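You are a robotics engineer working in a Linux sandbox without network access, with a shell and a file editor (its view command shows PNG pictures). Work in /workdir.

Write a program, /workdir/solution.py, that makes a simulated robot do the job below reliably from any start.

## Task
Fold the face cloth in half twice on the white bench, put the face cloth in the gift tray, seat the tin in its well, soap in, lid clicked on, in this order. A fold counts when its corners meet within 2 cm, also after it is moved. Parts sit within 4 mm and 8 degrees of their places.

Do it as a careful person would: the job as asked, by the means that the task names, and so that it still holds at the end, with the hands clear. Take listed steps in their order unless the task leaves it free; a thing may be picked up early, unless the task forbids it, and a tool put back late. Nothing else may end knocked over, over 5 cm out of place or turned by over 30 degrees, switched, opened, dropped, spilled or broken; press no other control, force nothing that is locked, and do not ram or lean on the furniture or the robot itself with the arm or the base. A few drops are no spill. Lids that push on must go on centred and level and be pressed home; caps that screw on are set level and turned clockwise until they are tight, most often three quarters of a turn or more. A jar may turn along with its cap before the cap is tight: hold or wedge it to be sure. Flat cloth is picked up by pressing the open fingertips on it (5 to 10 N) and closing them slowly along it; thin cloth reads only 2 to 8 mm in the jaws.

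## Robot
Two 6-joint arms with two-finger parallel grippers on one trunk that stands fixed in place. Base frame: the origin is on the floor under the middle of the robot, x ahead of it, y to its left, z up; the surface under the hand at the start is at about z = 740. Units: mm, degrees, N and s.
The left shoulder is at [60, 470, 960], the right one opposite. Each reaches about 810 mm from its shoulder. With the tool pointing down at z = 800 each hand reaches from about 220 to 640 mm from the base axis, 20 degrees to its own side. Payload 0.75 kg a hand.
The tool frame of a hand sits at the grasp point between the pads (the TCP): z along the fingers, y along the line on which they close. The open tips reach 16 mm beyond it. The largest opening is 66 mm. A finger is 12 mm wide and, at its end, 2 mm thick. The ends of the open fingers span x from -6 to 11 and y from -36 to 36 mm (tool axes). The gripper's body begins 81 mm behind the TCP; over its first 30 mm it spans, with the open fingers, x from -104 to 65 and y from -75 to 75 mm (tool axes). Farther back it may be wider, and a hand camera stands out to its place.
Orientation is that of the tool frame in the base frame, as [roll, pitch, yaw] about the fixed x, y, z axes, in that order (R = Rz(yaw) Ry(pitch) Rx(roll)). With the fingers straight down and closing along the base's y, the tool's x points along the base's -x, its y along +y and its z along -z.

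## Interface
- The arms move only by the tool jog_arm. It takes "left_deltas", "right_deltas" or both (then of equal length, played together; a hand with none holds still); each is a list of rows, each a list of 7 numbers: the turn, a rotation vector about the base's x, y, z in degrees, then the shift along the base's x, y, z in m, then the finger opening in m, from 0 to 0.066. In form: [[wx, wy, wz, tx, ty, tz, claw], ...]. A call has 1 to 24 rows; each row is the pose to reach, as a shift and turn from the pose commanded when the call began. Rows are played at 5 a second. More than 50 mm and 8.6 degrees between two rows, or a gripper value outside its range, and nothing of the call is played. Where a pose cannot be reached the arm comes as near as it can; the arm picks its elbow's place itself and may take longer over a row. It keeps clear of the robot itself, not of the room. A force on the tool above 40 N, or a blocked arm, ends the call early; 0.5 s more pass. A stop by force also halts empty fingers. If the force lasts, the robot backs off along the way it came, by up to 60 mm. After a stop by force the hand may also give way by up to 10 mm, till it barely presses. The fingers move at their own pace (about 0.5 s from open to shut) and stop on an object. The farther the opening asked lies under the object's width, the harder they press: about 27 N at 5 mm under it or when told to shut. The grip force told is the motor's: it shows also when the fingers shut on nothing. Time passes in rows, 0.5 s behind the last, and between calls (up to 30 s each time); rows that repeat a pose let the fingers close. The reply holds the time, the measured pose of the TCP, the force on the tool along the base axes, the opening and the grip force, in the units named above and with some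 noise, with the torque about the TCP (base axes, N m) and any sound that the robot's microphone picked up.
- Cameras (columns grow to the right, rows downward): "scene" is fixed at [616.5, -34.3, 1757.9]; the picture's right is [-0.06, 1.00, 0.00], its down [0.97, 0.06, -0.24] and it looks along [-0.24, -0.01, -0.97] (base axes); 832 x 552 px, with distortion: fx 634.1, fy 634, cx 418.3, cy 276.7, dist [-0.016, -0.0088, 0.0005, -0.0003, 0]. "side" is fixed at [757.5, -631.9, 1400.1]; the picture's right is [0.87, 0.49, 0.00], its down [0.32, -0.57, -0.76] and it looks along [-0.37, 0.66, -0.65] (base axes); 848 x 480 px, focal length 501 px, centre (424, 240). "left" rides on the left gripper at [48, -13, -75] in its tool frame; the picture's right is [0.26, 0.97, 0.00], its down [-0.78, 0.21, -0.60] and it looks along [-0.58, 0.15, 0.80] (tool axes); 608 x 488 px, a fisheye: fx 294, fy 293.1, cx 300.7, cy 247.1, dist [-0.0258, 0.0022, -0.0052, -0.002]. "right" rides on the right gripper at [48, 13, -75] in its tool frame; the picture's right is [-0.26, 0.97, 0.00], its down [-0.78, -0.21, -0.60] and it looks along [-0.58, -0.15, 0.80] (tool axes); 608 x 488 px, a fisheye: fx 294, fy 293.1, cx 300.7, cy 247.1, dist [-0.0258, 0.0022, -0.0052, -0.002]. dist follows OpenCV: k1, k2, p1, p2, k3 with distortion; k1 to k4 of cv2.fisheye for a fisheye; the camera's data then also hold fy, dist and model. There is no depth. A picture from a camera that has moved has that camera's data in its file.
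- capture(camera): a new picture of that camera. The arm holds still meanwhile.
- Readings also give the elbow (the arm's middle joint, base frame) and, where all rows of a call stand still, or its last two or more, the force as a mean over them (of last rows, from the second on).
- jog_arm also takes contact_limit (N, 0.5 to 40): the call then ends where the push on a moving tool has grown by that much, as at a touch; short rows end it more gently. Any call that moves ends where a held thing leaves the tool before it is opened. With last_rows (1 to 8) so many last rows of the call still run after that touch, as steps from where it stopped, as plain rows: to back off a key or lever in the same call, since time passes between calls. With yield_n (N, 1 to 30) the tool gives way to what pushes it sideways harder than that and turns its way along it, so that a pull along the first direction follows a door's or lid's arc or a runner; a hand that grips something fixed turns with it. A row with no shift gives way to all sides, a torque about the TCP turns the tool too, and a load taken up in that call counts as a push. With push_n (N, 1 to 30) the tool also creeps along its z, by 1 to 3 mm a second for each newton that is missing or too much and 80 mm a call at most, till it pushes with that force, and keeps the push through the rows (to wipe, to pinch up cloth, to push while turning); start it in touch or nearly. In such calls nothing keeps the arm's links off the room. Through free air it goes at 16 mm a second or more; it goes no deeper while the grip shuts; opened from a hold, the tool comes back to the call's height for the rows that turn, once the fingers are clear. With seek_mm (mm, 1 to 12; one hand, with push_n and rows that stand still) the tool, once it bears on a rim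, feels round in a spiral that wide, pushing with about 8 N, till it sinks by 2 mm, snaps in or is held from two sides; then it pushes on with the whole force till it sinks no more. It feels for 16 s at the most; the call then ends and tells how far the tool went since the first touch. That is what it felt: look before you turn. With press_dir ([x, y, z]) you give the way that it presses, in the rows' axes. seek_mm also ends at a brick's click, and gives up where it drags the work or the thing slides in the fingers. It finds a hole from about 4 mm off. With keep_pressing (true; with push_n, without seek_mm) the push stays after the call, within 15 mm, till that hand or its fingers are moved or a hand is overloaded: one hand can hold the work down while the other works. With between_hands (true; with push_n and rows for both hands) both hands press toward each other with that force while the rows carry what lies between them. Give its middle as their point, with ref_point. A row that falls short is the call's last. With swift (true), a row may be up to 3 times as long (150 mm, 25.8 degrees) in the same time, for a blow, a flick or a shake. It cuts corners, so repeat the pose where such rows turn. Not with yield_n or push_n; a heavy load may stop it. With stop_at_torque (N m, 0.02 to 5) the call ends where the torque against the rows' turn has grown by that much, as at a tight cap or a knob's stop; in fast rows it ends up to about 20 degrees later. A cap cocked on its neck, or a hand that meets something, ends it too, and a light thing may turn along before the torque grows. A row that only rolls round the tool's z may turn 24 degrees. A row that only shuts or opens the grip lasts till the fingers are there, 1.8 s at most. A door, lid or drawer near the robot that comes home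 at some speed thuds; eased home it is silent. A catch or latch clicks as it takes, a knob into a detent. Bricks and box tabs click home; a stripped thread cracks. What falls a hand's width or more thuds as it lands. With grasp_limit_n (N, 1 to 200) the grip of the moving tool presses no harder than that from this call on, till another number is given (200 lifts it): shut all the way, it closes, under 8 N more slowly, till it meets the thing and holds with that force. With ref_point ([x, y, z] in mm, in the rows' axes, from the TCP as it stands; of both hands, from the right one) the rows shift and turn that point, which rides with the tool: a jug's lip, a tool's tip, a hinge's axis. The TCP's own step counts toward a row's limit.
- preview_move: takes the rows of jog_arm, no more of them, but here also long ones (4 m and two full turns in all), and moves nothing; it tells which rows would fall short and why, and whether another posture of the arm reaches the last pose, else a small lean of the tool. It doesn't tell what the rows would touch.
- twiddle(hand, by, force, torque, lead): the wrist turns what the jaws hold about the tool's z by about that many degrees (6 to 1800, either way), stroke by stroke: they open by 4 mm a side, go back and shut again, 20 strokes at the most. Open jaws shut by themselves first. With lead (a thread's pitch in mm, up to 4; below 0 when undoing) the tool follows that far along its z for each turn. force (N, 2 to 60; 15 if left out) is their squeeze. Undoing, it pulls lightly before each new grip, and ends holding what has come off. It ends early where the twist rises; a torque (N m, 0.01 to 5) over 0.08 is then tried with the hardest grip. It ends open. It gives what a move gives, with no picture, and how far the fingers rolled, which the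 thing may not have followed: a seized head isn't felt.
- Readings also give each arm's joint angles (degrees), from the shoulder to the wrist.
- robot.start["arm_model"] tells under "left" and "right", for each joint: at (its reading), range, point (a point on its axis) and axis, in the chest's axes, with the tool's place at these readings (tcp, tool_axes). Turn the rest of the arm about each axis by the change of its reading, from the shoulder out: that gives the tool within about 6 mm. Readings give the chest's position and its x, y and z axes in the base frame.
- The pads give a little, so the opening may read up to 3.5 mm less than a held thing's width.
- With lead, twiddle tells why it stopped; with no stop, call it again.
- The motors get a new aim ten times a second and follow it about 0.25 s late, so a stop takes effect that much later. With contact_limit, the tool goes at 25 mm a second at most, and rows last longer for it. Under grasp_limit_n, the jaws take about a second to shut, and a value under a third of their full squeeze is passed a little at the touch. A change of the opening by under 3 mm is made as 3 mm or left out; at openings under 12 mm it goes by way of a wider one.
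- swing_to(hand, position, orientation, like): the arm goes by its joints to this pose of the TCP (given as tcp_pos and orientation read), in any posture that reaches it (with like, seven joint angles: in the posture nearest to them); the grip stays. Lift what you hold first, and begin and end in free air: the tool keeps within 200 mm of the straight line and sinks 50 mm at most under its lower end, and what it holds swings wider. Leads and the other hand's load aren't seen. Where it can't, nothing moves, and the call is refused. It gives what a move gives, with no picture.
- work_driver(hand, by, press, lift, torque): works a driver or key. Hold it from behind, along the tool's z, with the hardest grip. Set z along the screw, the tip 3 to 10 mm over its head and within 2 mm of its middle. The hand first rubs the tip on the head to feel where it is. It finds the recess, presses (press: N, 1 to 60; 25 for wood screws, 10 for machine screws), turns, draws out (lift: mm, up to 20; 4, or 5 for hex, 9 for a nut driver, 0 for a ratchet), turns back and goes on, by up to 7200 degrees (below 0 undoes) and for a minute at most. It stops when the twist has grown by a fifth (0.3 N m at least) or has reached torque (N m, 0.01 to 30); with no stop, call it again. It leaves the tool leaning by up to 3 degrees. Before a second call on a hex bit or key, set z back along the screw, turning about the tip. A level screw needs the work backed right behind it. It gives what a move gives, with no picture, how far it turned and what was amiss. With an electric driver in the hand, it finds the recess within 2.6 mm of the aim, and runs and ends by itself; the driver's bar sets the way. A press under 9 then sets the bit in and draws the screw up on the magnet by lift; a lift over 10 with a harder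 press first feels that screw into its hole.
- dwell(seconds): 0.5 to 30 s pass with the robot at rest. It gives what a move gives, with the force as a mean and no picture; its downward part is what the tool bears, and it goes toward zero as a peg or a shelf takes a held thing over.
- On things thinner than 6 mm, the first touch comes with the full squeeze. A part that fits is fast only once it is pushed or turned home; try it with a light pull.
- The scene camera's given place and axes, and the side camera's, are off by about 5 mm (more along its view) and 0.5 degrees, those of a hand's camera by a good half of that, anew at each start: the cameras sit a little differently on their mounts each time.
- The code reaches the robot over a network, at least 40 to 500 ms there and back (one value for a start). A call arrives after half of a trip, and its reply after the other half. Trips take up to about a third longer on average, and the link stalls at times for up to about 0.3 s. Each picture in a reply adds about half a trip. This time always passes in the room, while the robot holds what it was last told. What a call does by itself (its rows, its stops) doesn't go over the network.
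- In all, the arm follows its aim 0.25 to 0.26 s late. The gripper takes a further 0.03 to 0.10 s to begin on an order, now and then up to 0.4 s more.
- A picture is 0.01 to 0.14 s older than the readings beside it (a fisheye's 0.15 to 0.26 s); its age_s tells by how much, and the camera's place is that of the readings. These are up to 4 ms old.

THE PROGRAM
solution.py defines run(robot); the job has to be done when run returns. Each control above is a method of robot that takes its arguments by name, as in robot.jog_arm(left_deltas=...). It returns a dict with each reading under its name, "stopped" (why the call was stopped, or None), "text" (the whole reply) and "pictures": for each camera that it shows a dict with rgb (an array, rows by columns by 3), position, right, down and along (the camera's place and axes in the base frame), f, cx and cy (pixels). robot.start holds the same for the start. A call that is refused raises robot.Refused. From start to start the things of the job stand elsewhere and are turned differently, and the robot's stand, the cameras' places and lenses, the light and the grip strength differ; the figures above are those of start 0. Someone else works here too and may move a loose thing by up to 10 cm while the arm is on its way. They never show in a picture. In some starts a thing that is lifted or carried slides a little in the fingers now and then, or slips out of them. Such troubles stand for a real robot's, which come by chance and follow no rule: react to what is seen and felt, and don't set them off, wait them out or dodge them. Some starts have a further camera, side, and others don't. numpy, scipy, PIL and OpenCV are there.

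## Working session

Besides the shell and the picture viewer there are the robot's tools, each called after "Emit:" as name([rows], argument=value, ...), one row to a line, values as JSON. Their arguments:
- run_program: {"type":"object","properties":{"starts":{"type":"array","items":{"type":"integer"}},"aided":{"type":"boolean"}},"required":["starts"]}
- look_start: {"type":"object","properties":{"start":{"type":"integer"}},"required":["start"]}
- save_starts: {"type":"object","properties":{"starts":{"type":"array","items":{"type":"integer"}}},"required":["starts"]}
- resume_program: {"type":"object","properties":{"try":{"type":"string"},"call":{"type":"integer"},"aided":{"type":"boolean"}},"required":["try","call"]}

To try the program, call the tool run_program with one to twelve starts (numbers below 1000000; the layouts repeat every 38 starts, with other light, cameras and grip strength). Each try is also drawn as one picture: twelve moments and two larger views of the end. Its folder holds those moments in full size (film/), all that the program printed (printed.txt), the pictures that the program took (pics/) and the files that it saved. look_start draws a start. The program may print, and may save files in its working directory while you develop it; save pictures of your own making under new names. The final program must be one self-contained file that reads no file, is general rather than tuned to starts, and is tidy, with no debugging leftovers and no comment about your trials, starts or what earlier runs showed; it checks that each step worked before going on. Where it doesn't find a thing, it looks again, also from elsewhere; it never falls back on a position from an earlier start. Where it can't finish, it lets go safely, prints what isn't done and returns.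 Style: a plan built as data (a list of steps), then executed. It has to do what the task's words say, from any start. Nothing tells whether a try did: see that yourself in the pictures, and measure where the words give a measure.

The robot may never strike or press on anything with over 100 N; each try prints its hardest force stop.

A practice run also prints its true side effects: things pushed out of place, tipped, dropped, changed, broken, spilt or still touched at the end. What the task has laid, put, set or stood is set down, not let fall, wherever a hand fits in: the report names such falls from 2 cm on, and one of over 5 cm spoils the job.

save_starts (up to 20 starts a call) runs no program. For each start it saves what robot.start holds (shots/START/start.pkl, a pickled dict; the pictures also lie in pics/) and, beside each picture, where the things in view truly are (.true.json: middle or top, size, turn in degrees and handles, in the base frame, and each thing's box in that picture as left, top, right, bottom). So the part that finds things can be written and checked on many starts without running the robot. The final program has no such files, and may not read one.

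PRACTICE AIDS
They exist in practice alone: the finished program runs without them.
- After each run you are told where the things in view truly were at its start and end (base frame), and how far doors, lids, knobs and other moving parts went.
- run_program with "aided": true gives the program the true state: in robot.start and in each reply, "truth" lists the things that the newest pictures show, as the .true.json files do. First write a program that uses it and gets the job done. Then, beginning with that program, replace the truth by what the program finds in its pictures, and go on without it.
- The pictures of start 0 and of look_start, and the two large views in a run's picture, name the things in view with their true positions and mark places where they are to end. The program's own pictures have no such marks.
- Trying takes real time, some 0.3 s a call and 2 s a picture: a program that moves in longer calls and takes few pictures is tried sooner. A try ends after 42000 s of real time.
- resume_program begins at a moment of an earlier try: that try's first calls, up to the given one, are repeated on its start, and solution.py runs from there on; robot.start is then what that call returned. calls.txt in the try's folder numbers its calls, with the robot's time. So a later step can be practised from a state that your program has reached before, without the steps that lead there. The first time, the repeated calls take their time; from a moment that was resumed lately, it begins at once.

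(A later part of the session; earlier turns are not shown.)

```bash
cd /workdir; ls; ls src dev | head -200; wc -l src/*
```

```text
__pycache__
dev
pics
runs
shots
solution.py
src
start0
dev:
an1.py
an2.py
build.sh
camerr.py
e1.py
e2.py
e3.py
e4.py
f1.py
fing.py
fing2.py
g_fold_014.py
g_fold_025.py
g_fold_026.py
g_fold_028.py
g_fold_029.py
g_fold_030.py
g_fold_032.py
g_fold_033.py
g_fold_034.py
g_fold_old.py
geo.py
h_pack_021.py
h_pack_034.py
hooks.py
img
kin.py
layouts.txt
ld.py
lib0.py
lint.py
m10.py
m11.py
m4.py
m5.py
m6.py
m7.py
m8.py
m9.py
mkstate.py
mock.py
mont.py
ov.py
pm.py
pm2.py
poseerr.pkl
rbuild.sh
rbuild2.sh
resume.py
resume2.py
sheet.py
states_034.pkl
t1.py
t10.py
t11.py
t12.py
t13.py
t14.py
t15.py
t16.py
t17.py
t18.py
t19.py
t2.py
t20.py
t21.py
t22.py
t23.py
t24.py
t25.py
t26.py
t27.py
t28.py
t29.py
t3.py
t30.py
t31.py
t32.py
t33.py
t4.py
t40.py
t41.py
t42.py
t43.py
t44.py
t45.py
t5.py
t50.py
t51.py
t52.py
t53.py
t54.py
t55.py
t56.py
t57.py
t58.py
t59.py
t6.py
t60.py
t61.py
t62.py
t63.py
t64.py
t65.py
t66.py
t67.py
t68.py
t69.py
t7.py
t70.py
t71.py
t72.py
t73.py
t74.py
t75.py
t76.py
t77.py
t78.py
t79.py
t8.py
t80.py
t81.py
t82.py
t83.py
t9.py
tab.py
tray1.py
x1.py
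x10.py
x11.py
x12.py
x13.py
x14.py
x15.py
x16.py
x17.py
x18.py
x19.py
x2.py
x20.py
x21.py
x22.py
x3.py
x4.py
x5.py
x6.py
x7.py
x8.py
x9.py
zoom.py

src:
a_base.py
b_view.py
c_parts.py
d_cloth.py
e_arm.py
f_cal.py
g_fold.py
h_pack.py
y_plan.py
  115 src/a_base.py
  275 src/b_view.py
  121 src/c_parts.py
   85 src/d_cloth.py
  259 src/e_arm.py
  158 src/f_cal.py
  288 src/g_fold.py
  349 src/h_pack.py
   50 src/y_plan.py
 1700 total
```

```bash
cd /workdir; cat src/g_fold.py
```

```text
# ---------------------------------------------------------------- folding the cloth

CLOTH = 302.0         # side of the square
LAYER = 4.5           # thickness, lying
PINCHED_LAYER = 3.1   # thickness, in the jaws

# A hem is pinched with the outer finger this far outside it. It unrolls forward when it is let go, so the fingers
# stop short of the goal. The inner layers gain length in the second fold, which the shifts aside allow for.
Fold = namedtuple("Fold", "layers opening outside roll push short aside height release")
FIRST = Fold(layers=1, opening=40, outside=7, roll=3, push=6, short=35, aside=10, height=14, release=26)
SECOND = Fold(layers=2, opening=50, outside=8, roll=6, push=7, short=35, aside=-4, height=22, release=30)
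ARC = ((136, 94), (96, 87), (60, 68), (32, 41), (12, 16), (0, 0))   # how far short of its goal and above it a hem travels


def lies_as(outline, length, breadth):
    """Whether the outline is about that of a rectangle of this size."""
    sides = sorted(cv2.minAreaRect(outline[:, :2].astype(np.float32))[1], reverse=True)
    note("size", sides, area_of(outline) / (length * breadth))
    return np.all(np.abs(np.subtract(sides, (length, breadth)) - 5) < 28) and area_of(outline) > 0.8 * length * breadth


def survey_cloth(job, folds):
    """The outline of the cloth, which has to lie as after so many folds."""
    outline = job.search("cloth", lambda view: cloth_outline(view, (3.0, 6.0, 10.0)[folds]))
    if not lies_as(outline, CLOTH / 2 ** (folds // 2), CLOTH / 2 ** ((folds + 1) // 2)):
        raise Trouble("the cloth does not lie %s" % ("spread out", "folded once", "folded twice")[folds])
    return outline


def check_unmoved(job, outline):
    """Whatever the hands leave in sight of the cloth has to be within its outline."""
    now = cloth_outline(job.rig.look("scene"), outline[0, 2] - BENCH)
    polygon = outline[:, :2].astype(np.float32)
    beyond = [] if now is None else [-cv2.pointPolygonTest(polygon, tuple(point), True) for point in now[::4, :2].tolist()]
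    note("unmoved", len(beyond), np.sort(beyond)[-8:])
    if np.sum(np.greater(beyond, 7)) > 6:
        raise Trouble("the cloth has moved")


def check_hold(job, hands, layers):
    if any(job.rig.arms[hand].width < 0.62 * PINCHED_LAYER * layers for hand in hands):
        raise Trouble("the fingers do not hold all of the cloth")


def edge_point(outline, point, outward):
    """Where the outline ends in that direction, on the line through the point."""
    band = outline[np.abs((outline - point) @ np.cross(UP, outward)) < 6]
    return level(point + outward * np.max((band - point) @ outward), BENCH) if len(band) else level(point, BENCH)


def folding_site(scene, outline):
    """The place of the cloth's far left corner for folding: close to the left shoulder and clear of the other things."""
    near_edge, right_edge = bench_edges(scene, outline)
    things = clutter(scene)
    things = things[(things[:, 0] > near_edge + 20) & (things[:, 1] > outline[:, 1].mean())]
    site = np.array([max(near_edge + 148, 425), max(right_edge + 322, 50), BENCH])
    while site[1] > right_edge + 309 and np.sum(np.all((things - site)[:, :2] < 45, 1)) >= 4:
        site[1] -= 4
    return site


def pinch(job, outline, grips, fold):
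    """Lowers the open fingers onto the cloth, presses and closes them along it."""
    rig = job.rig
    rig.go({hand: [moved(pose, UP * (LAYER * fold.layers + 16))] for hand, pose in grips.items()},
           within=2, opening=fold.opening, hold=1)
    check_unmoved(job, outline)
    for hand, pose in grips.items():
        arm, press = rig.arms[hand], dict(push_n=fold.push, press_dir=[0, 0, -1])
        rig.follow({hand: [moved(arm.pose, UP * (pose[2, 3] + fold.layers - arm.pose[2, 3]))]}, step=6)
        for _ in range(4):
            height = arm.pose[2, 3]
            rig.grip([hand], fold.opening, 3, **press)
            if height - arm.pose[2, 3] < 2 and arm.force[2] > fold.push - 1:
                break
        closing = [[0.0] * 6 + [share * fold.opening / 1000] for share in (1, 0.8, 0.6, 0.4, 0)]
        rig.jog({hand: closing}, grasp_limit_n=200, **press)


def fold_away(job):
    """The first fold: both hands take the near corners, draw the cloth within reach and lay them on the far ones."""
    rig = job.rig
    outline = survey_cloth(job, 0)
    corners, site = corners_of(outline), folding_site(job.scene, outline)
    across = unit(corners[0] - corners[1])
    ahead, grips = np.cross(across, UP), {}
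    for hand, corner in zip(HANDS, corners):
        point = edge_point(outline, corner - SIDE[hand] * across * 20, -ahead) + ahead * (FIRST.opening / 2 - FIRST.outside)
        grips[hand] = reaching(rig.arms[hand], point, azimuth_of(ahead) - 90 * SIDE[hand], 10, SIDE[hand] * FIRST.roll)
    rig.follow({hand: [moved(grips[hand], UP * 110)] for hand in HANDS}, opening=FIRST.opening)
    pinch(job, outline, grips, FIRST)
    taut_span = (rig.left.tips - rig.right.tips) @ across + 10
    aside = ((rig.left.tips + rig.right.tips) / 2 - corners[:2].mean(0)) @ across + FIRST.aside
    job.way_down = {hand: [moved(grips[hand], UP * 8)] for hand in HANDS}
    rig.follow({hand: [moved(grips[hand], UP * 45)] for hand in HANDS}, step=15)
    probe(job, "lift1")
    check_hold(job, HANDS, 1)

    def hem(middles, azimuth):
        return {hand: [reaching(rig.arms[hand], middle + heading(azimuth + 90 * SIDE[hand]) * taut_span / 2,
                                azimuth - 90 * SIDE[hand], 10) for middle in middles] for hand in HANDS}

    job.way_down = hem([site + (-back - FIRST.short, -CLOTH / 2, height + FIRST.height) for back, height in ARC], 0)
    rig.follow(hem([site + (-169, -CLOTH / 2, 30), site + (-204, -CLOTH / 2, 125)], 0), step=20, hold=1)
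    drawn = cloth_outline(rig.look("scene"))
    if drawn is None:
        raise Trouble("the cloth is out of sight")
    far = dict(zip(HANDS, corners_of(drawn, 0)[:1:-1]))
    across = unit(far["left"] - far["right"])
    ahead = np.cross(across, UP)
    goal = level((far["left"] + far["right"]) / 2, BENCH + FIRST.height) - ahead * FIRST.short + across * aside
    probe(job, "drag", (np.array([far["right"], far["left"]]), site))
    lay_hem(job, hem([goal - ahead * back + UP * height for back, height in ARC], azimuth_of(ahead)), far, ahead)


def lay_hem(job, arcs, far, ahead):
    """Takes the hem along its arcs, follows the far corners where they slide ahead, and lets go."""
    rig, slid = job.rig, dict.fromkeys(HANDS, 0.0)
    shallow = {hand: np.interp(rig.arms[hand].width, [2.65, 2.95], [15, 0]) for hand in HANDS}   # a thin hold unrolls less

    def stations(first):
        return {hand: [moved(pose, ahead * (shallow[hand] + slid[hand])) for pose in arcs[hand][first:]] for hand in HANDS}

    job.way_down = stations(-1)
    rig.go(stations(0), step=20, hold=1)
    for _ in range(4):
        ends = {hand: cloth_end(rig.look(hand), far[hand], ahead, -SIDE[hand] * np.arange(4, 30, 2)) or 0.0 for hand in HANDS}
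        note("ends", ends, shallow)
        if max(ends[hand] - slid[hand] for hand in HANDS) < 4:
            break
        slid = {hand: max(ends[hand], slid[hand]) for hand in HANDS}
        rig.go(stations(-2), step=15, hold=1)
    probe(job, "down1", slid)
    job.way_down = {}
    rig.grip(HANDS, FIRST.release)
    rig.follow({hand: [moved(stations(-1)[hand][0], ahead * 5 + UP * 25), arcs[hand][2]] for hand in HANDS}, step=20)


def fold_across(job):
    """The second fold: the right hand takes the middle of the right edge and lays it on the left one."""
    rig, arm = job.rig, job.rig.right
    outline = survey_cloth(job, 1)
    corners = corners_of(outline)
    probe(job, "fold1", corners)
    across = unit(corners[3] - corners[2])
    ahead = np.cross(across, UP)
    point = edge_point(outline, corners[2] - ahead * 71, -across) + across * (SECOND.opening / 2 - SECOND.outside)
    grip = reaching(arm, point, azimuth_of(ahead), 0, SECOND.roll)
    rig.follow({"right": [moved(grip, UP * 90)], "left": [job.aim("left", corners[3] - across * 10, 220, -15, 25)]},
               opening=SECOND.opening)
    pinch(job, outline, {"right": grip}, SECOND)
    stagger = np.clip(np.linalg.norm(corners[3] - corners[2]) - CLOTH, 0, 14)   # the top layer hides so much of the goal
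    offset = (ahead * ((arm.tips - corners[2]) @ ahead + SECOND.aside) - across * (SECOND.short + 0.7 * stagger)
              + UP * SECOND.height)
    job.way_down = {"right": [moved(grip, UP * 12)]}
    rig.follow({"right": [moved(grip, UP * 35 + across * 20)]}, step=15)
    probe(job, "lift2")
    check_hold(job, ["right"], 2)

    def hem(stations):
        return {"right": [reaching(arm, corner + offset - across * back + UP * height, azimuth_of(ahead))
                          for back, height in stations]}

    corner, rest = level(corners[3], BENCH), ARC[-2:]
    job.way_down = hem(rest)
    rig.follow(hem(((205, 55), (175, 78)) + ARC[:-2]), step=20, hold=1)
    for _ in range(3):
        view = rig.look("left")
        corner = corner + across * (cloth_end(view, corner + UP * 3, across, np.arange(8, 30, 2)) or 0.0)
        corner = corner + ahead * (cloth_end(view, corner + UP * 6, ahead, -np.arange(6, 22, 2)) or 0.0)
        gap = corner + offset - arm.tips
        probe(job, "aim2", (corner, gap))
        if gap @ across < 4.5 and gap[2] > -15:
            break
        rig.follow(hem(rest), step=15, hold=1)
        rest = ARC[-1:]
    probe(job, "down2")
    job.way_down = {}
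    rig.grip(["right"], SECOND.release)
    rig.follow(hem(((-5, 25), (40, 90))), step=20)


def cloth_is_halved(job):
    return survey_cloth(job, 1) is not None


def cloth_is_quartered(job):
    return survey_cloth(job, 2) is not None


# ---------------------------------------------------------------- carrying the cloth
#
# The open corner, where all four layers end, has a frame: x runs across its left edge into the cloth, y out over its far edge.

SCOOP_GAP = 14.5                                # height of the fingertip that pins the layers
SCOOP_OPENINGS = np.arange(66.0, 23.0, -3.0)
CORNER_IN_TRAY = frame((COMPARTMENT_X - 68, 76, TRAY_FLOOR))
# How far in from its place and how high the corner is held, and how much flatter than it was taken, from hanging to laid.
DRAPE = ((119, 215, 22), (110, 168, 22), (83, 130, 22), (53, 92, 22), (26, 56, 22), (0, 26, 11))


def open_corner(job, outline):
    """The open corner's frame, on the bench or on the floor of the tray."""
    in_tray = over_tray(job, outline.mean(0))
    corners = corners_of(outline, azimuth_of(job.tray[:3, 1]) if in_tray else 0)
    azimuth = azimuth_of(corners[2] + corners[3] - corners[0] - corners[1])
    return frame(level(outer_corner(outline, azimuth + 45), BENCH + TRAY_FLOOR * in_tray), turn(UP * (azimuth - 90)))


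def scooping(corner, lean):
    """Poses in which the upper fingertip stays on the cloth while the lower one slides in under its edge."""
    rolls = -np.degrees(np.arcsin(SCOOP_GAP / (SCOOP_OPENINGS + 2)))
    return [corner @ tool_pose((59.4, -24, SCOOP_GAP), 90, lean, roll, np.add(FINGERTIPS, (0, -opening / 2, 0)))
            for opening, roll in zip(SCOOP_OPENINGS, rolls)]


def clamp_corner(job, outline, scoop):
    """The left hand takes all four layers by their faces."""
    rig, arm = job.rig, job.rig.left
    rig.follow({"left": [tilted_into_reach(arm, moved(scoop[0], UP * 110)), moved(scoop[0], UP * 50)]},
               step=40, opening=SCOOP_OPENINGS[0], grasp_limit_n=200)
    rig.settle("left", moved(scoop[0], UP * 24), within=2, tries=2)
    probe(job, "hover3", None)
    check_unmoved(job, outline)
    rig.follow({"left": scoop[:1]}, step=5, hold=1)
    for _ in range(4):
        height = arm.pose[2, 3]
        rig.press("left", 4, [arm.opening] * 3)
        if height - arm.pose[2, 3] < 1.5:
            break
    probe(job, "touch3", None)
    rig.trace("left", [moved(pose, UP * (arm.pose[2, 3] - scoop[0][2, 3])) for pose in scoop], SCOOP_OPENINGS)
    probe(job, "under3", None)
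    rig.grip(["left"], 0, 3)
    probe(job, "pinch3", None)


def draping(arm, corner, lean):
    """The poses that let the hanging cloth down and draw it out, until its open corner is above this frame."""
    grip, inward = scooping(corner, lean)[-1], corner[:3, :3] @ heading(-45)
    steps = [np.r_[inward * back + UP * height, -corner[:3, 1] * flatter] for back, height, flatter in DRAPE]
    return [tilted_into_reach(arm, nudged(grip, step, place(grip, FINGERTIPS))) for step in steps]


def carry_cloth(job):
    """Lifts the folded cloth by its open corner and lays it into the tray's compartment."""
    rig, arm = job.rig, job.rig.left
    outline = survey_cloth(job, 2)
    update_tray(job, job.scene)
    corner = open_corner(job, outline)
    probe(job, "fold2", corner)
    lean = arm.least_lean(lambda lean: [moved(scooping(each, lean)[end], UP * 30)
                                        for each in (corner, job.tray @ CORNER_IN_TRAY) for end in (0, -1)])
    clamp_corner(job, outline, scooping(corner, lean))
    way_back = draping(arm, corner, lean)
    job.way_down = {"left": way_back[-1:]}
    rig.follow({"left": way_back[:-3:-1]}, step=15, hold=1)
    probe(job, "lift3", corner)
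    check_hold(job, ["left"], 4)
    job.way_down = {"left": way_back}
    rig.follow({"left": way_back[-3::-1]}, step=18, hold=3)
    probe(job, "hang3", corner)
    for _ in range(4):
        corner = job.tray @ CORNER_IN_TRAY
        path = draping(arm, corner, lean)
        rig.follow({"left": [arm.raised_to(path[0][2, 3]), path[0]]}, step=22, hold=2)
        if update_tray(job, rig.look("scene")) < 8:
            break
    else:
        raise Trouble("the tray does not stay in place")
    job.way_down = {"left": path[-1:]}
    rig.follow({"left": path[1:]}, step=15, hold=2)
    probe(job, "down3", corner)
    job.way_down = {}
    rig.grip(["left"], OPEN, 3)
    probe(job, "open3", corner)
    rig.follow({"left": [moved(arm.pose, UP * 30 - corner[:3, 0] * 15), tilted_into_reach(arm, moved(arm.pose, UP * 100))]}, step=15)
    probe(job, "carried", corner)


def cloth_is_in_tray(job):
    outline = survey_cloth(job, 2)
    update_tray(job, job.scene)
    spread = np.abs(place(inverse(job.tray), outline)[:, :2] - (COMPARTMENT_X, 0)).max(0)
    note("in tray", spread)
    return np.all(spread < (DIVIDER_X - COMPARTMENT_X + 3, TRAY_HALF[1] - 3))
```

```bash
cd /workdir; cat src/e_arm.py src/a_base.py
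```

```text
# ---------------------------------------------------------------- the arms

def tool_pose(target, azimuth, lean=0.0, roll=0.0, point=(0, 0, 0)):
    """Puts a point of the tool frame on the target, with the hand facing the azimuth.

    lean swings the fingertips forward about the line on which they close, roll swings them to the left.
    """
    rotation = turn(UP * azimuth) @ turn([roll, 0, 0]) @ turn([0, -lean, 0]) @ np.diag([-1.0, 1.0, -1.0])
    return frame(target - rotation @ np.asarray(point, float), rotation)


def waypoints(start, goals, step, swing):
    """Poses of each hand in equally many even steps from start through the goals."""
    poses = {hand: [] for hand in goals}
    for ends in zip(*goals.values()):
        ends = dict(zip(goals, ends))
        gaps = {hand: step_between(start[hand], ends[hand]) for hand in goals}
        count = int(max(max(np.linalg.norm(gap[:3]) / step, np.linalg.norm(gap[3:]) / swing) for gap in gaps.values())) + 1
        for hand in goals:
            poses[hand] += [nudged(start[hand], gaps[hand] * (k + 1) / count) for k in range(count)]
        start = ends
    return poses


class Arm:
    """An arm's joints, with what is learnt about where its tool and camera truly are."""

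    def __init__(self, hand, start):
        model = start["arm_model"][hand]
        chest = frame(start["chest position"], np.array(start["chest axes"], float).T)
        self.hand = hand
        self.moving = [i for i, axis in enumerate(model["axis"]) if np.any(axis)]
        self.rest = np.array(model["at"], float)[self.moving]
        self.limits = np.array(model["range"], float)[self.moving]
        self.points = place(chest, model["point"])[self.moving]
        self.axes = unit(np.array(model["axis"], float)[self.moving]) @ chest[:3, :3].T
        u, _, v = np.linalg.svd(np.array(model["tool_axes"], float).T)
        self.rest_pose = chest @ frame(model["tcp"], u @ v)
        self.shoulder = self.points[1]
        self.offsets, self.shift, self.lead = np.zeros(6), np.zeros(3), np.zeros(6)
        self.read(start)
        self.opening = float(np.clip(self.width, 0, OPEN))
        self.stated_mount = self.mount = inverse(self.forward(self.joints)[0]) @ stated_pose(start["pictures"][hand])

    def read(self, reply):
        self.joints = np.array(reply[self.hand + "_joint angles"], float)[self.moving]
        self.width = float(reply[self.hand + "_grip_width"])
        self.force = np.array(reply[self.hand + "_force"], float)
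        roll, pitch, yaw = reply[self.hand + "_orientation"]
        stated = frame(reply[self.hand + "_tcp_pos"], turn([0, 0, yaw]) @ turn([0, pitch, 0]) @ turn([roll, 0, 0]))
        self.joints = self.backward(stated, self.joints)

    def forward(self, joints):
        """The tool pose by the arm's model, and its change per degree of each joint."""
        chain, axes, points = np.eye(4), [], []
        for axis, point, angle in zip(self.axes, self.points, joints - self.rest):
            axes.append(chain[:3, :3] @ axis)
            points.append(place(chain, point))
            rotation = turn(axis * angle)
            chain = chain @ frame(point - rotation @ point, rotation)
        pose = chain @ self.rest_pose
        return pose, np.hstack([np.radians(np.cross(axes, pose[:3, 3] - points)), axes]).T

    def backward(self, pose, joints):
        for _ in range(25):
            reached, slopes = self.forward(joints)
            gap = step_between(reached, pose)
            if np.abs(gap).max() < 0.005:
                break
            joints = joints + np.clip(np.linalg.solve(slopes.T @ slopes + 1e-3 * np.eye(6), slopes.T @ gap), -15, 15)
        return joints

    def true_pose(self, joints):
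        return moved(self.forward(joints + self.offsets)[0], self.shift)

    @property
    def pose(self):
        return self.true_pose(self.joints)

    @property
    def tips(self):
        return place(self.pose, FINGERTIPS)

    def reaches(self, pose, spare=0.0):
        return np.linalg.norm(place(pose, WRIST) - self.shoulder) <= REACH - spare

    def toward(self, point):
        return azimuth_of(point - self.shoulder)

    def raised_to(self, height):
        """The present pose lifted to at least this height, and drawn in where the arm's length demands it."""
        pose = moved(self.pose, UP * max(0, height - self.pose[2, 3]))
        while not self.reaches(pose, -8):
            pose = moved(pose, -5 * heading(self.toward(pose[:3, 3])))
        return pose

    def least_lean(self, poses_at, least=0, most=45):
        """The smallest lean at which all the poses that poses_at(lean) lists are within reach."""
        for lean in range(least, most + 1):
            if all(self.reaches(pose) for pose in poses_at(lean)):
                return lean
        raise Trouble("out of the %s hand's reach" % self.hand)

    def margin(self, goals):
        """By how many degrees the joints stay clear of their stops, and the wrist of being straight, on the way."""
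        if not all(self.reaches(pose) for pose in goals):
            return -90.0
        joints = np.array([entry[1] for entry in self.commands(waypoints({0: self.pose}, {0: goals}, 60, 12)[0])])
        stops = np.minimum(joints - self.limits[:, 0], self.limits[:, 1] - joints).min()
        return min(2 * stops - 16, np.abs(joints[:, 4]).min() - 12)

    def commands(self, poses):
        """For each true pose: the command that leads every joint by its play, the joints and that lead."""
        joints, lead, plan = self.joints, self.lead, []
        for pose in poses:
            goal = self.backward(moved(pose, -self.shift), joints + self.offsets) - self.offsets
            joints, lead = goal, np.clip(lead + 12 * (goal - joints), -PLAY, PLAY)
            plan.append((self.forward(joints + lead)[0], joints, lead))
        return plan


def reaching(arm, point, azimuth, least=0, roll=0.0):
    """The most upright pose within reach that has the fingertips on the point."""
    def pose(lean):
        return tool_pose(point, azimuth, lean, roll, FINGERTIPS)
    return pose(arm.least_lean(lambda lean: [pose(lean)], least))


def tilted_into_reach(arm, pose):
    """The pose tilted about its fingertips toward the shoulder, as far as the arm's length demands."""
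    tips = place(pose, FINGERTIPS)
    axis = heading(arm.toward(tips) - 90)

    def tilted(angle):
        return nudged(pose, np.r_[0, 0, 0, axis * angle], tips)
    return tilted(arm.least_lean(lambda angle: [tilted(angle)]))


class Rig:
    """The robot, moved and seen through in the true world frame."""

    def __init__(self, robot):
        self.robot = robot
        self.arms = {hand: Arm(hand, robot.start) for hand in HANDS}
        self.left, self.right = self.arms["left"], self.arms["right"]
        self.sounds = ""
        self.fixed = {name: stated_pose(picture) for name, picture in robot.start["pictures"].items() if name not in HANDS}
        self.whites = {name: View(picture, stated_pose(picture)).white for name, picture in robot.start["pictures"].items()}

    def jog(self, rows, **options):
        try:
            reply = self.robot.jog_arm(**{hand + "_deltas": rows[hand] for hand in rows}, **options)
        except self.robot.Refused as refusal:
            raise Trouble("move refused: %s" % refusal)
        for arm in self.arms.values():
            arm.read(reply)
        for hand in rows:
            self.arms[hand].opening = rows[hand][-1][6] * 1000
        self.sounds += str(reply.get("heard") or "")
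        return reply

    def follow(self, goals, step=34.0, opening=None, hold=0, **options):
        """Takes the hands through their lists of poses. Only a move with a contact limit may end early."""
        poses = waypoints({hand: self.arms[hand].pose for hand in goals}, goals, step, 6.5)
        count = len(next(iter(poses.values())))
        plans = {hand: self.arms[hand].commands(poses[hand]) for hand in goals}
        before = {hand: self.arms[hand].forward(self.arms[hand].joints + self.arms[hand].lead)[0] for hand in goals}
        commands = waypoints(before, {hand: [entry[0] for entry in plans[hand]] for hand in goals}, 49.0, 8.4)
        for hand in goals:
            commands[hand] += commands[hand][-1:] * hold
        total = len(next(iter(commands.values())))
        for first in range(0, total, 24):
            rows = {}
            for hand in goals:
                claw = (self.arms[hand].opening if opening is None else opening) / 1000
                steps = [step_between(before[hand], pose) for pose in commands[hand][first:first + 24]]
                rows[hand] = [[*map(float, gap[3:]), *map(float, gap[:3] / 1000), float(claw)] for gap in steps]
                before[hand] = commands[hand][first:first + 24][-1]
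            reply = self.jog(rows, **options)
            if reply["stopped"]:
                break
        for hand in goals:
            _, joints, lead = plans[hand][count - 1]
            arm = self.arms[hand]
            arm.lead = np.clip(lead + (0 if reply["stopped"] else joints - arm.joints), -PLAY, PLAY)
        if reply["stopped"] and "contact_limit" not in options:
            raise Trouble("move stopped: %s" % reply["stopped"])
        return reply

    def trace(self, hand, poses, openings):
        """Plays one pose and one opening in each row."""
        arm = self.arms[hand]
        plan, before = arm.commands(poses), arm.forward(arm.joints + arm.lead)[0]
        for first in range(0, len(plan), 24):
            commands = [entry[0] for entry in plan[first:first + 24]]
            steps = [step_between(before, command) for command in commands]
            self.jog({hand: [[*map(float, gap[3:]), *map(float, gap[:3] / 1000), float(opening / 1000)]
                             for gap, opening in zip(steps, openings[first:])]})
            before = commands[-1]
        arm.lead = plan[-1][2]

    def go(self, goals, within=3.0, tries=5, **options):
        """Follows the poses, then corrects until the hands are that close to the last ones."""
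        self.follow(goals, **options)
        for _ in range(tries):
            off = {hand: poses[-1:] for hand, poses in goals.items() if self.distance(hand, poses[-1]) > within}
            if not off:
                return
            self.follow(off, hold=1)

    def settle(self, hand, pose, within=1.0, tries=4):
        """Comes down onto the pose with every joint running the same way each time, so that its play does not matter."""
        arm = self.arms[hand]
        above, goal = (entry[1] for entry in arm.commands([moved(pose, UP * 12), pose]))
        way = np.where(goal > above - 0.05, 1, -1)
        run_up = way * np.maximum(np.abs(goal - above), 2.8 * PLAY + 0.5)
        for _ in range(tries):
            self.follow({hand: [arm.true_pose(goal - run_up * share) for share in (1, 1, 0.7, 0.45, 0.25, 0.1, 0)]}, hold=2)
            arm.lead = way * PLAY
            miss = arm.tips - place(pose, FINGERTIPS)
            if np.linalg.norm(miss * [1, 1, 0.4]) < within:
                break

    def sink(self, hand, depth):
        """Goes straight down from where the hand has settled, which keeps each joint on its side of its play."""
        claw = self.arms[hand].opening / 1000
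        self.jog({hand: [[0.0] * 5 + [float(-depth * share / 1000), claw] for share in (0.25, 0.5, 0.75, 1, 1, 1)]})

    def distance(self, hand, pose):
        gap = step_between(self.arms[hand].pose, pose)
        return max(np.linalg.norm(gap[:3]), np.linalg.norm(gap[3:]))

    def grip(self, hands, opening, rows=2, **options):
        return self.jog({hand: [[0.0] * 6 + [opening / 1000]] * rows for hand in hands}, **options)

    def press(self, hand, force, openings):
        """Pushes down while the fingers go through the openings. The wrist gives outward under load, so the push is aimed inward."""
        arm = self.arms[hand]
        slant = np.radians(np.clip(75 - np.linalg.norm((arm.tips - arm.shoulder)[:2]) / 15, 0, 50))
        direction = -UP * np.cos(slant) - heading(arm.toward(arm.tips)) * np.sin(slant)
        for _ in range(4):
            reply = self.jog({hand: [[0.0] * 6 + [opening / 1000] for opening in openings]}, grasp_limit_n=200,
                             push_n=float(max(force * np.cos(slant), 1)), press_dir=direction.tolist())
            if "left the tool" not in str(reply["stopped"]):
                break
            openings = openings[int(np.argmin(np.abs(np.subtract(openings, arm.width)))):]

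    def look(self, camera, mask=True):
        picture = self.robot.capture(camera=camera)["pictures"][camera]
        if camera not in HANDS:
            return View(picture, self.fixed[camera], self.whites[camera])
        arm = self.arms[camera]
        arm.joints = arm.backward(stated_pose(picture) @ inverse(arm.stated_mount), arm.joints)
        view = View(picture, arm.pose @ arm.mount, self.whites[camera])
        for body in finger_bodies(arm.width) if mask else ():
            view.hide(place(arm.pose, body))
        return view
"""Folds a face cloth twice, lays it in a gift tray and packs a soap tin beside it.

Lengths are in mm, angles in degrees and forces in N. A pose is a 4 x 4 matrix.
The world frame is the base frame, with its height tied to the bench top.
"""
import copy
from collections import namedtuple
from contextlib import suppress

import cv2
import numpy as np

BENCH = 740.0
WORK_AREA = (170.0, 930.0, -620.0, 640.0)   # x from, x to, y from, y to
UP = np.array([0.0, 0.0, 1.0])
HANDS = ("left", "right")
SIDE = {"left": 1, "right": -1}
EDGE_SLOPE = 0.008                          # least change per pixel that counts as an edge

OPEN = 66.0
FINGERTIPS = (5.5, 0.0, 16.0)               # in the tool frame
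WRIST = (0.0, 0.0, -200.0)
REACH = 584.0                               # from shoulder to wrist
PLAY = np.array([0.2, 0.58, 0.44, 0.07, 0.09, 0.12])   # by how much each joint trails its command

# The tray in its own frame: x runs toward the end with the well.
TRAY_HALF = (151.0, 111.0)
TRAY_WALL, TRAY_HEIGHT, TRAY_FLOOR = 6.0, 28.0, 5.0
DIVIDER_X, BLOCK_HEIGHT = 70.0, 15.0
WELL_X, WELL_RADIUS = 112.0, 26.6
COMPARTMENT_X = -37.5
TIN_TOP = 33.0                              # above the bench, when seated
TIN_BORE = 24.7                             # radius
LID_RISE = 3.2                              # of the lid's top above the tin's, when clicked on
LID_RING = (18.0, 22.0)                     # radii of the gold ring on the lid


class Trouble(Exception):
    """A step did not go as meant and has to be begun anew."""


class Undone(Trouble):
    """The step before this one has to be done again."""


# ---------------------------------------------------------------- geometry

def unit(vector):
    vector = np.asarray(vector, float)
    return vector / np.linalg.norm(vector, axis=-1, keepdims=True)


def heading(azimuth):
    return np.array([np.cos(np.radians(azimuth)), np.sin(np.radians(azimuth)), 0.0])


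def azimuth_of(vector):
    return float(np.degrees(np.arctan2(vector[1], vector[0])))


def wrapped(angle):
    return (angle + 180.0) % 360.0 - 180.0


def level(point, height):
    return np.array([point[0], point[1], height], float)


def turn(vector):
    return cv2.Rodrigues(np.radians(np.asarray(vector, float)))[0]


def turn_vector(rotation):
    skew = (rotation - rotation.T)[[2, 0, 1], [1, 2, 0]] / 2
    sine = np.linalg.norm(skew)
    return skew * np.degrees(np.arctan2(sine, (np.trace(rotation) - 1) / 2)) / max(sine, 1e-12)


def frame(position=(0, 0, 0), rotation=np.eye(3)):
    pose = np.eye(4)
    pose[:3, :3], pose[:3, 3] = rotation, position
    return pose


def inverse(pose):
    return frame(-pose[:3, 3] @ pose[:3, :3], pose[:3, :3].T)


def place(pose, points):
    return np.asarray(points, float) @ pose[:3, :3].T + pose[:3, 3]


def nudged(pose, step, pivot=None):
    """The pose shifted by step[:3] and turned by step[3:] about the pivot or its own origin."""
    pivot, rotation = pose[:3, 3] if pivot is None else pivot, turn(step[3:])
    return frame(pivot + rotation @ (pose[:3, 3] - pivot) + step[:3], rotation @ pose[:3, :3])


def moved(pose, shift):
    return frame(pose[:3, 3] + shift, pose[:3, :3])


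def step_between(start, end):
    return np.r_[end[:3, 3] - start[:3, 3], turn_vector(end[:3, :3] @ start[:3, :3].T)]


def solve(misfit, guess, spread, scale, rounds=4):
    """Robust least squares for unknowns that are expected within spread of zero."""
    x, spread = np.array(guess, float), np.asarray(spread, float)
    for _ in range(rounds):
        error = misfit(x)
        slopes = np.array([(misfit(x + dx) - error) / 1e-3 for dx in np.eye(len(x)) * 1e-3])
        weighted = slopes / (1 + (error / scale) ** 2)
        x -= np.linalg.solve(weighted @ slopes.T + np.diag(spread ** -2.0), weighted @ error + x / spread ** 2)
    return x
```

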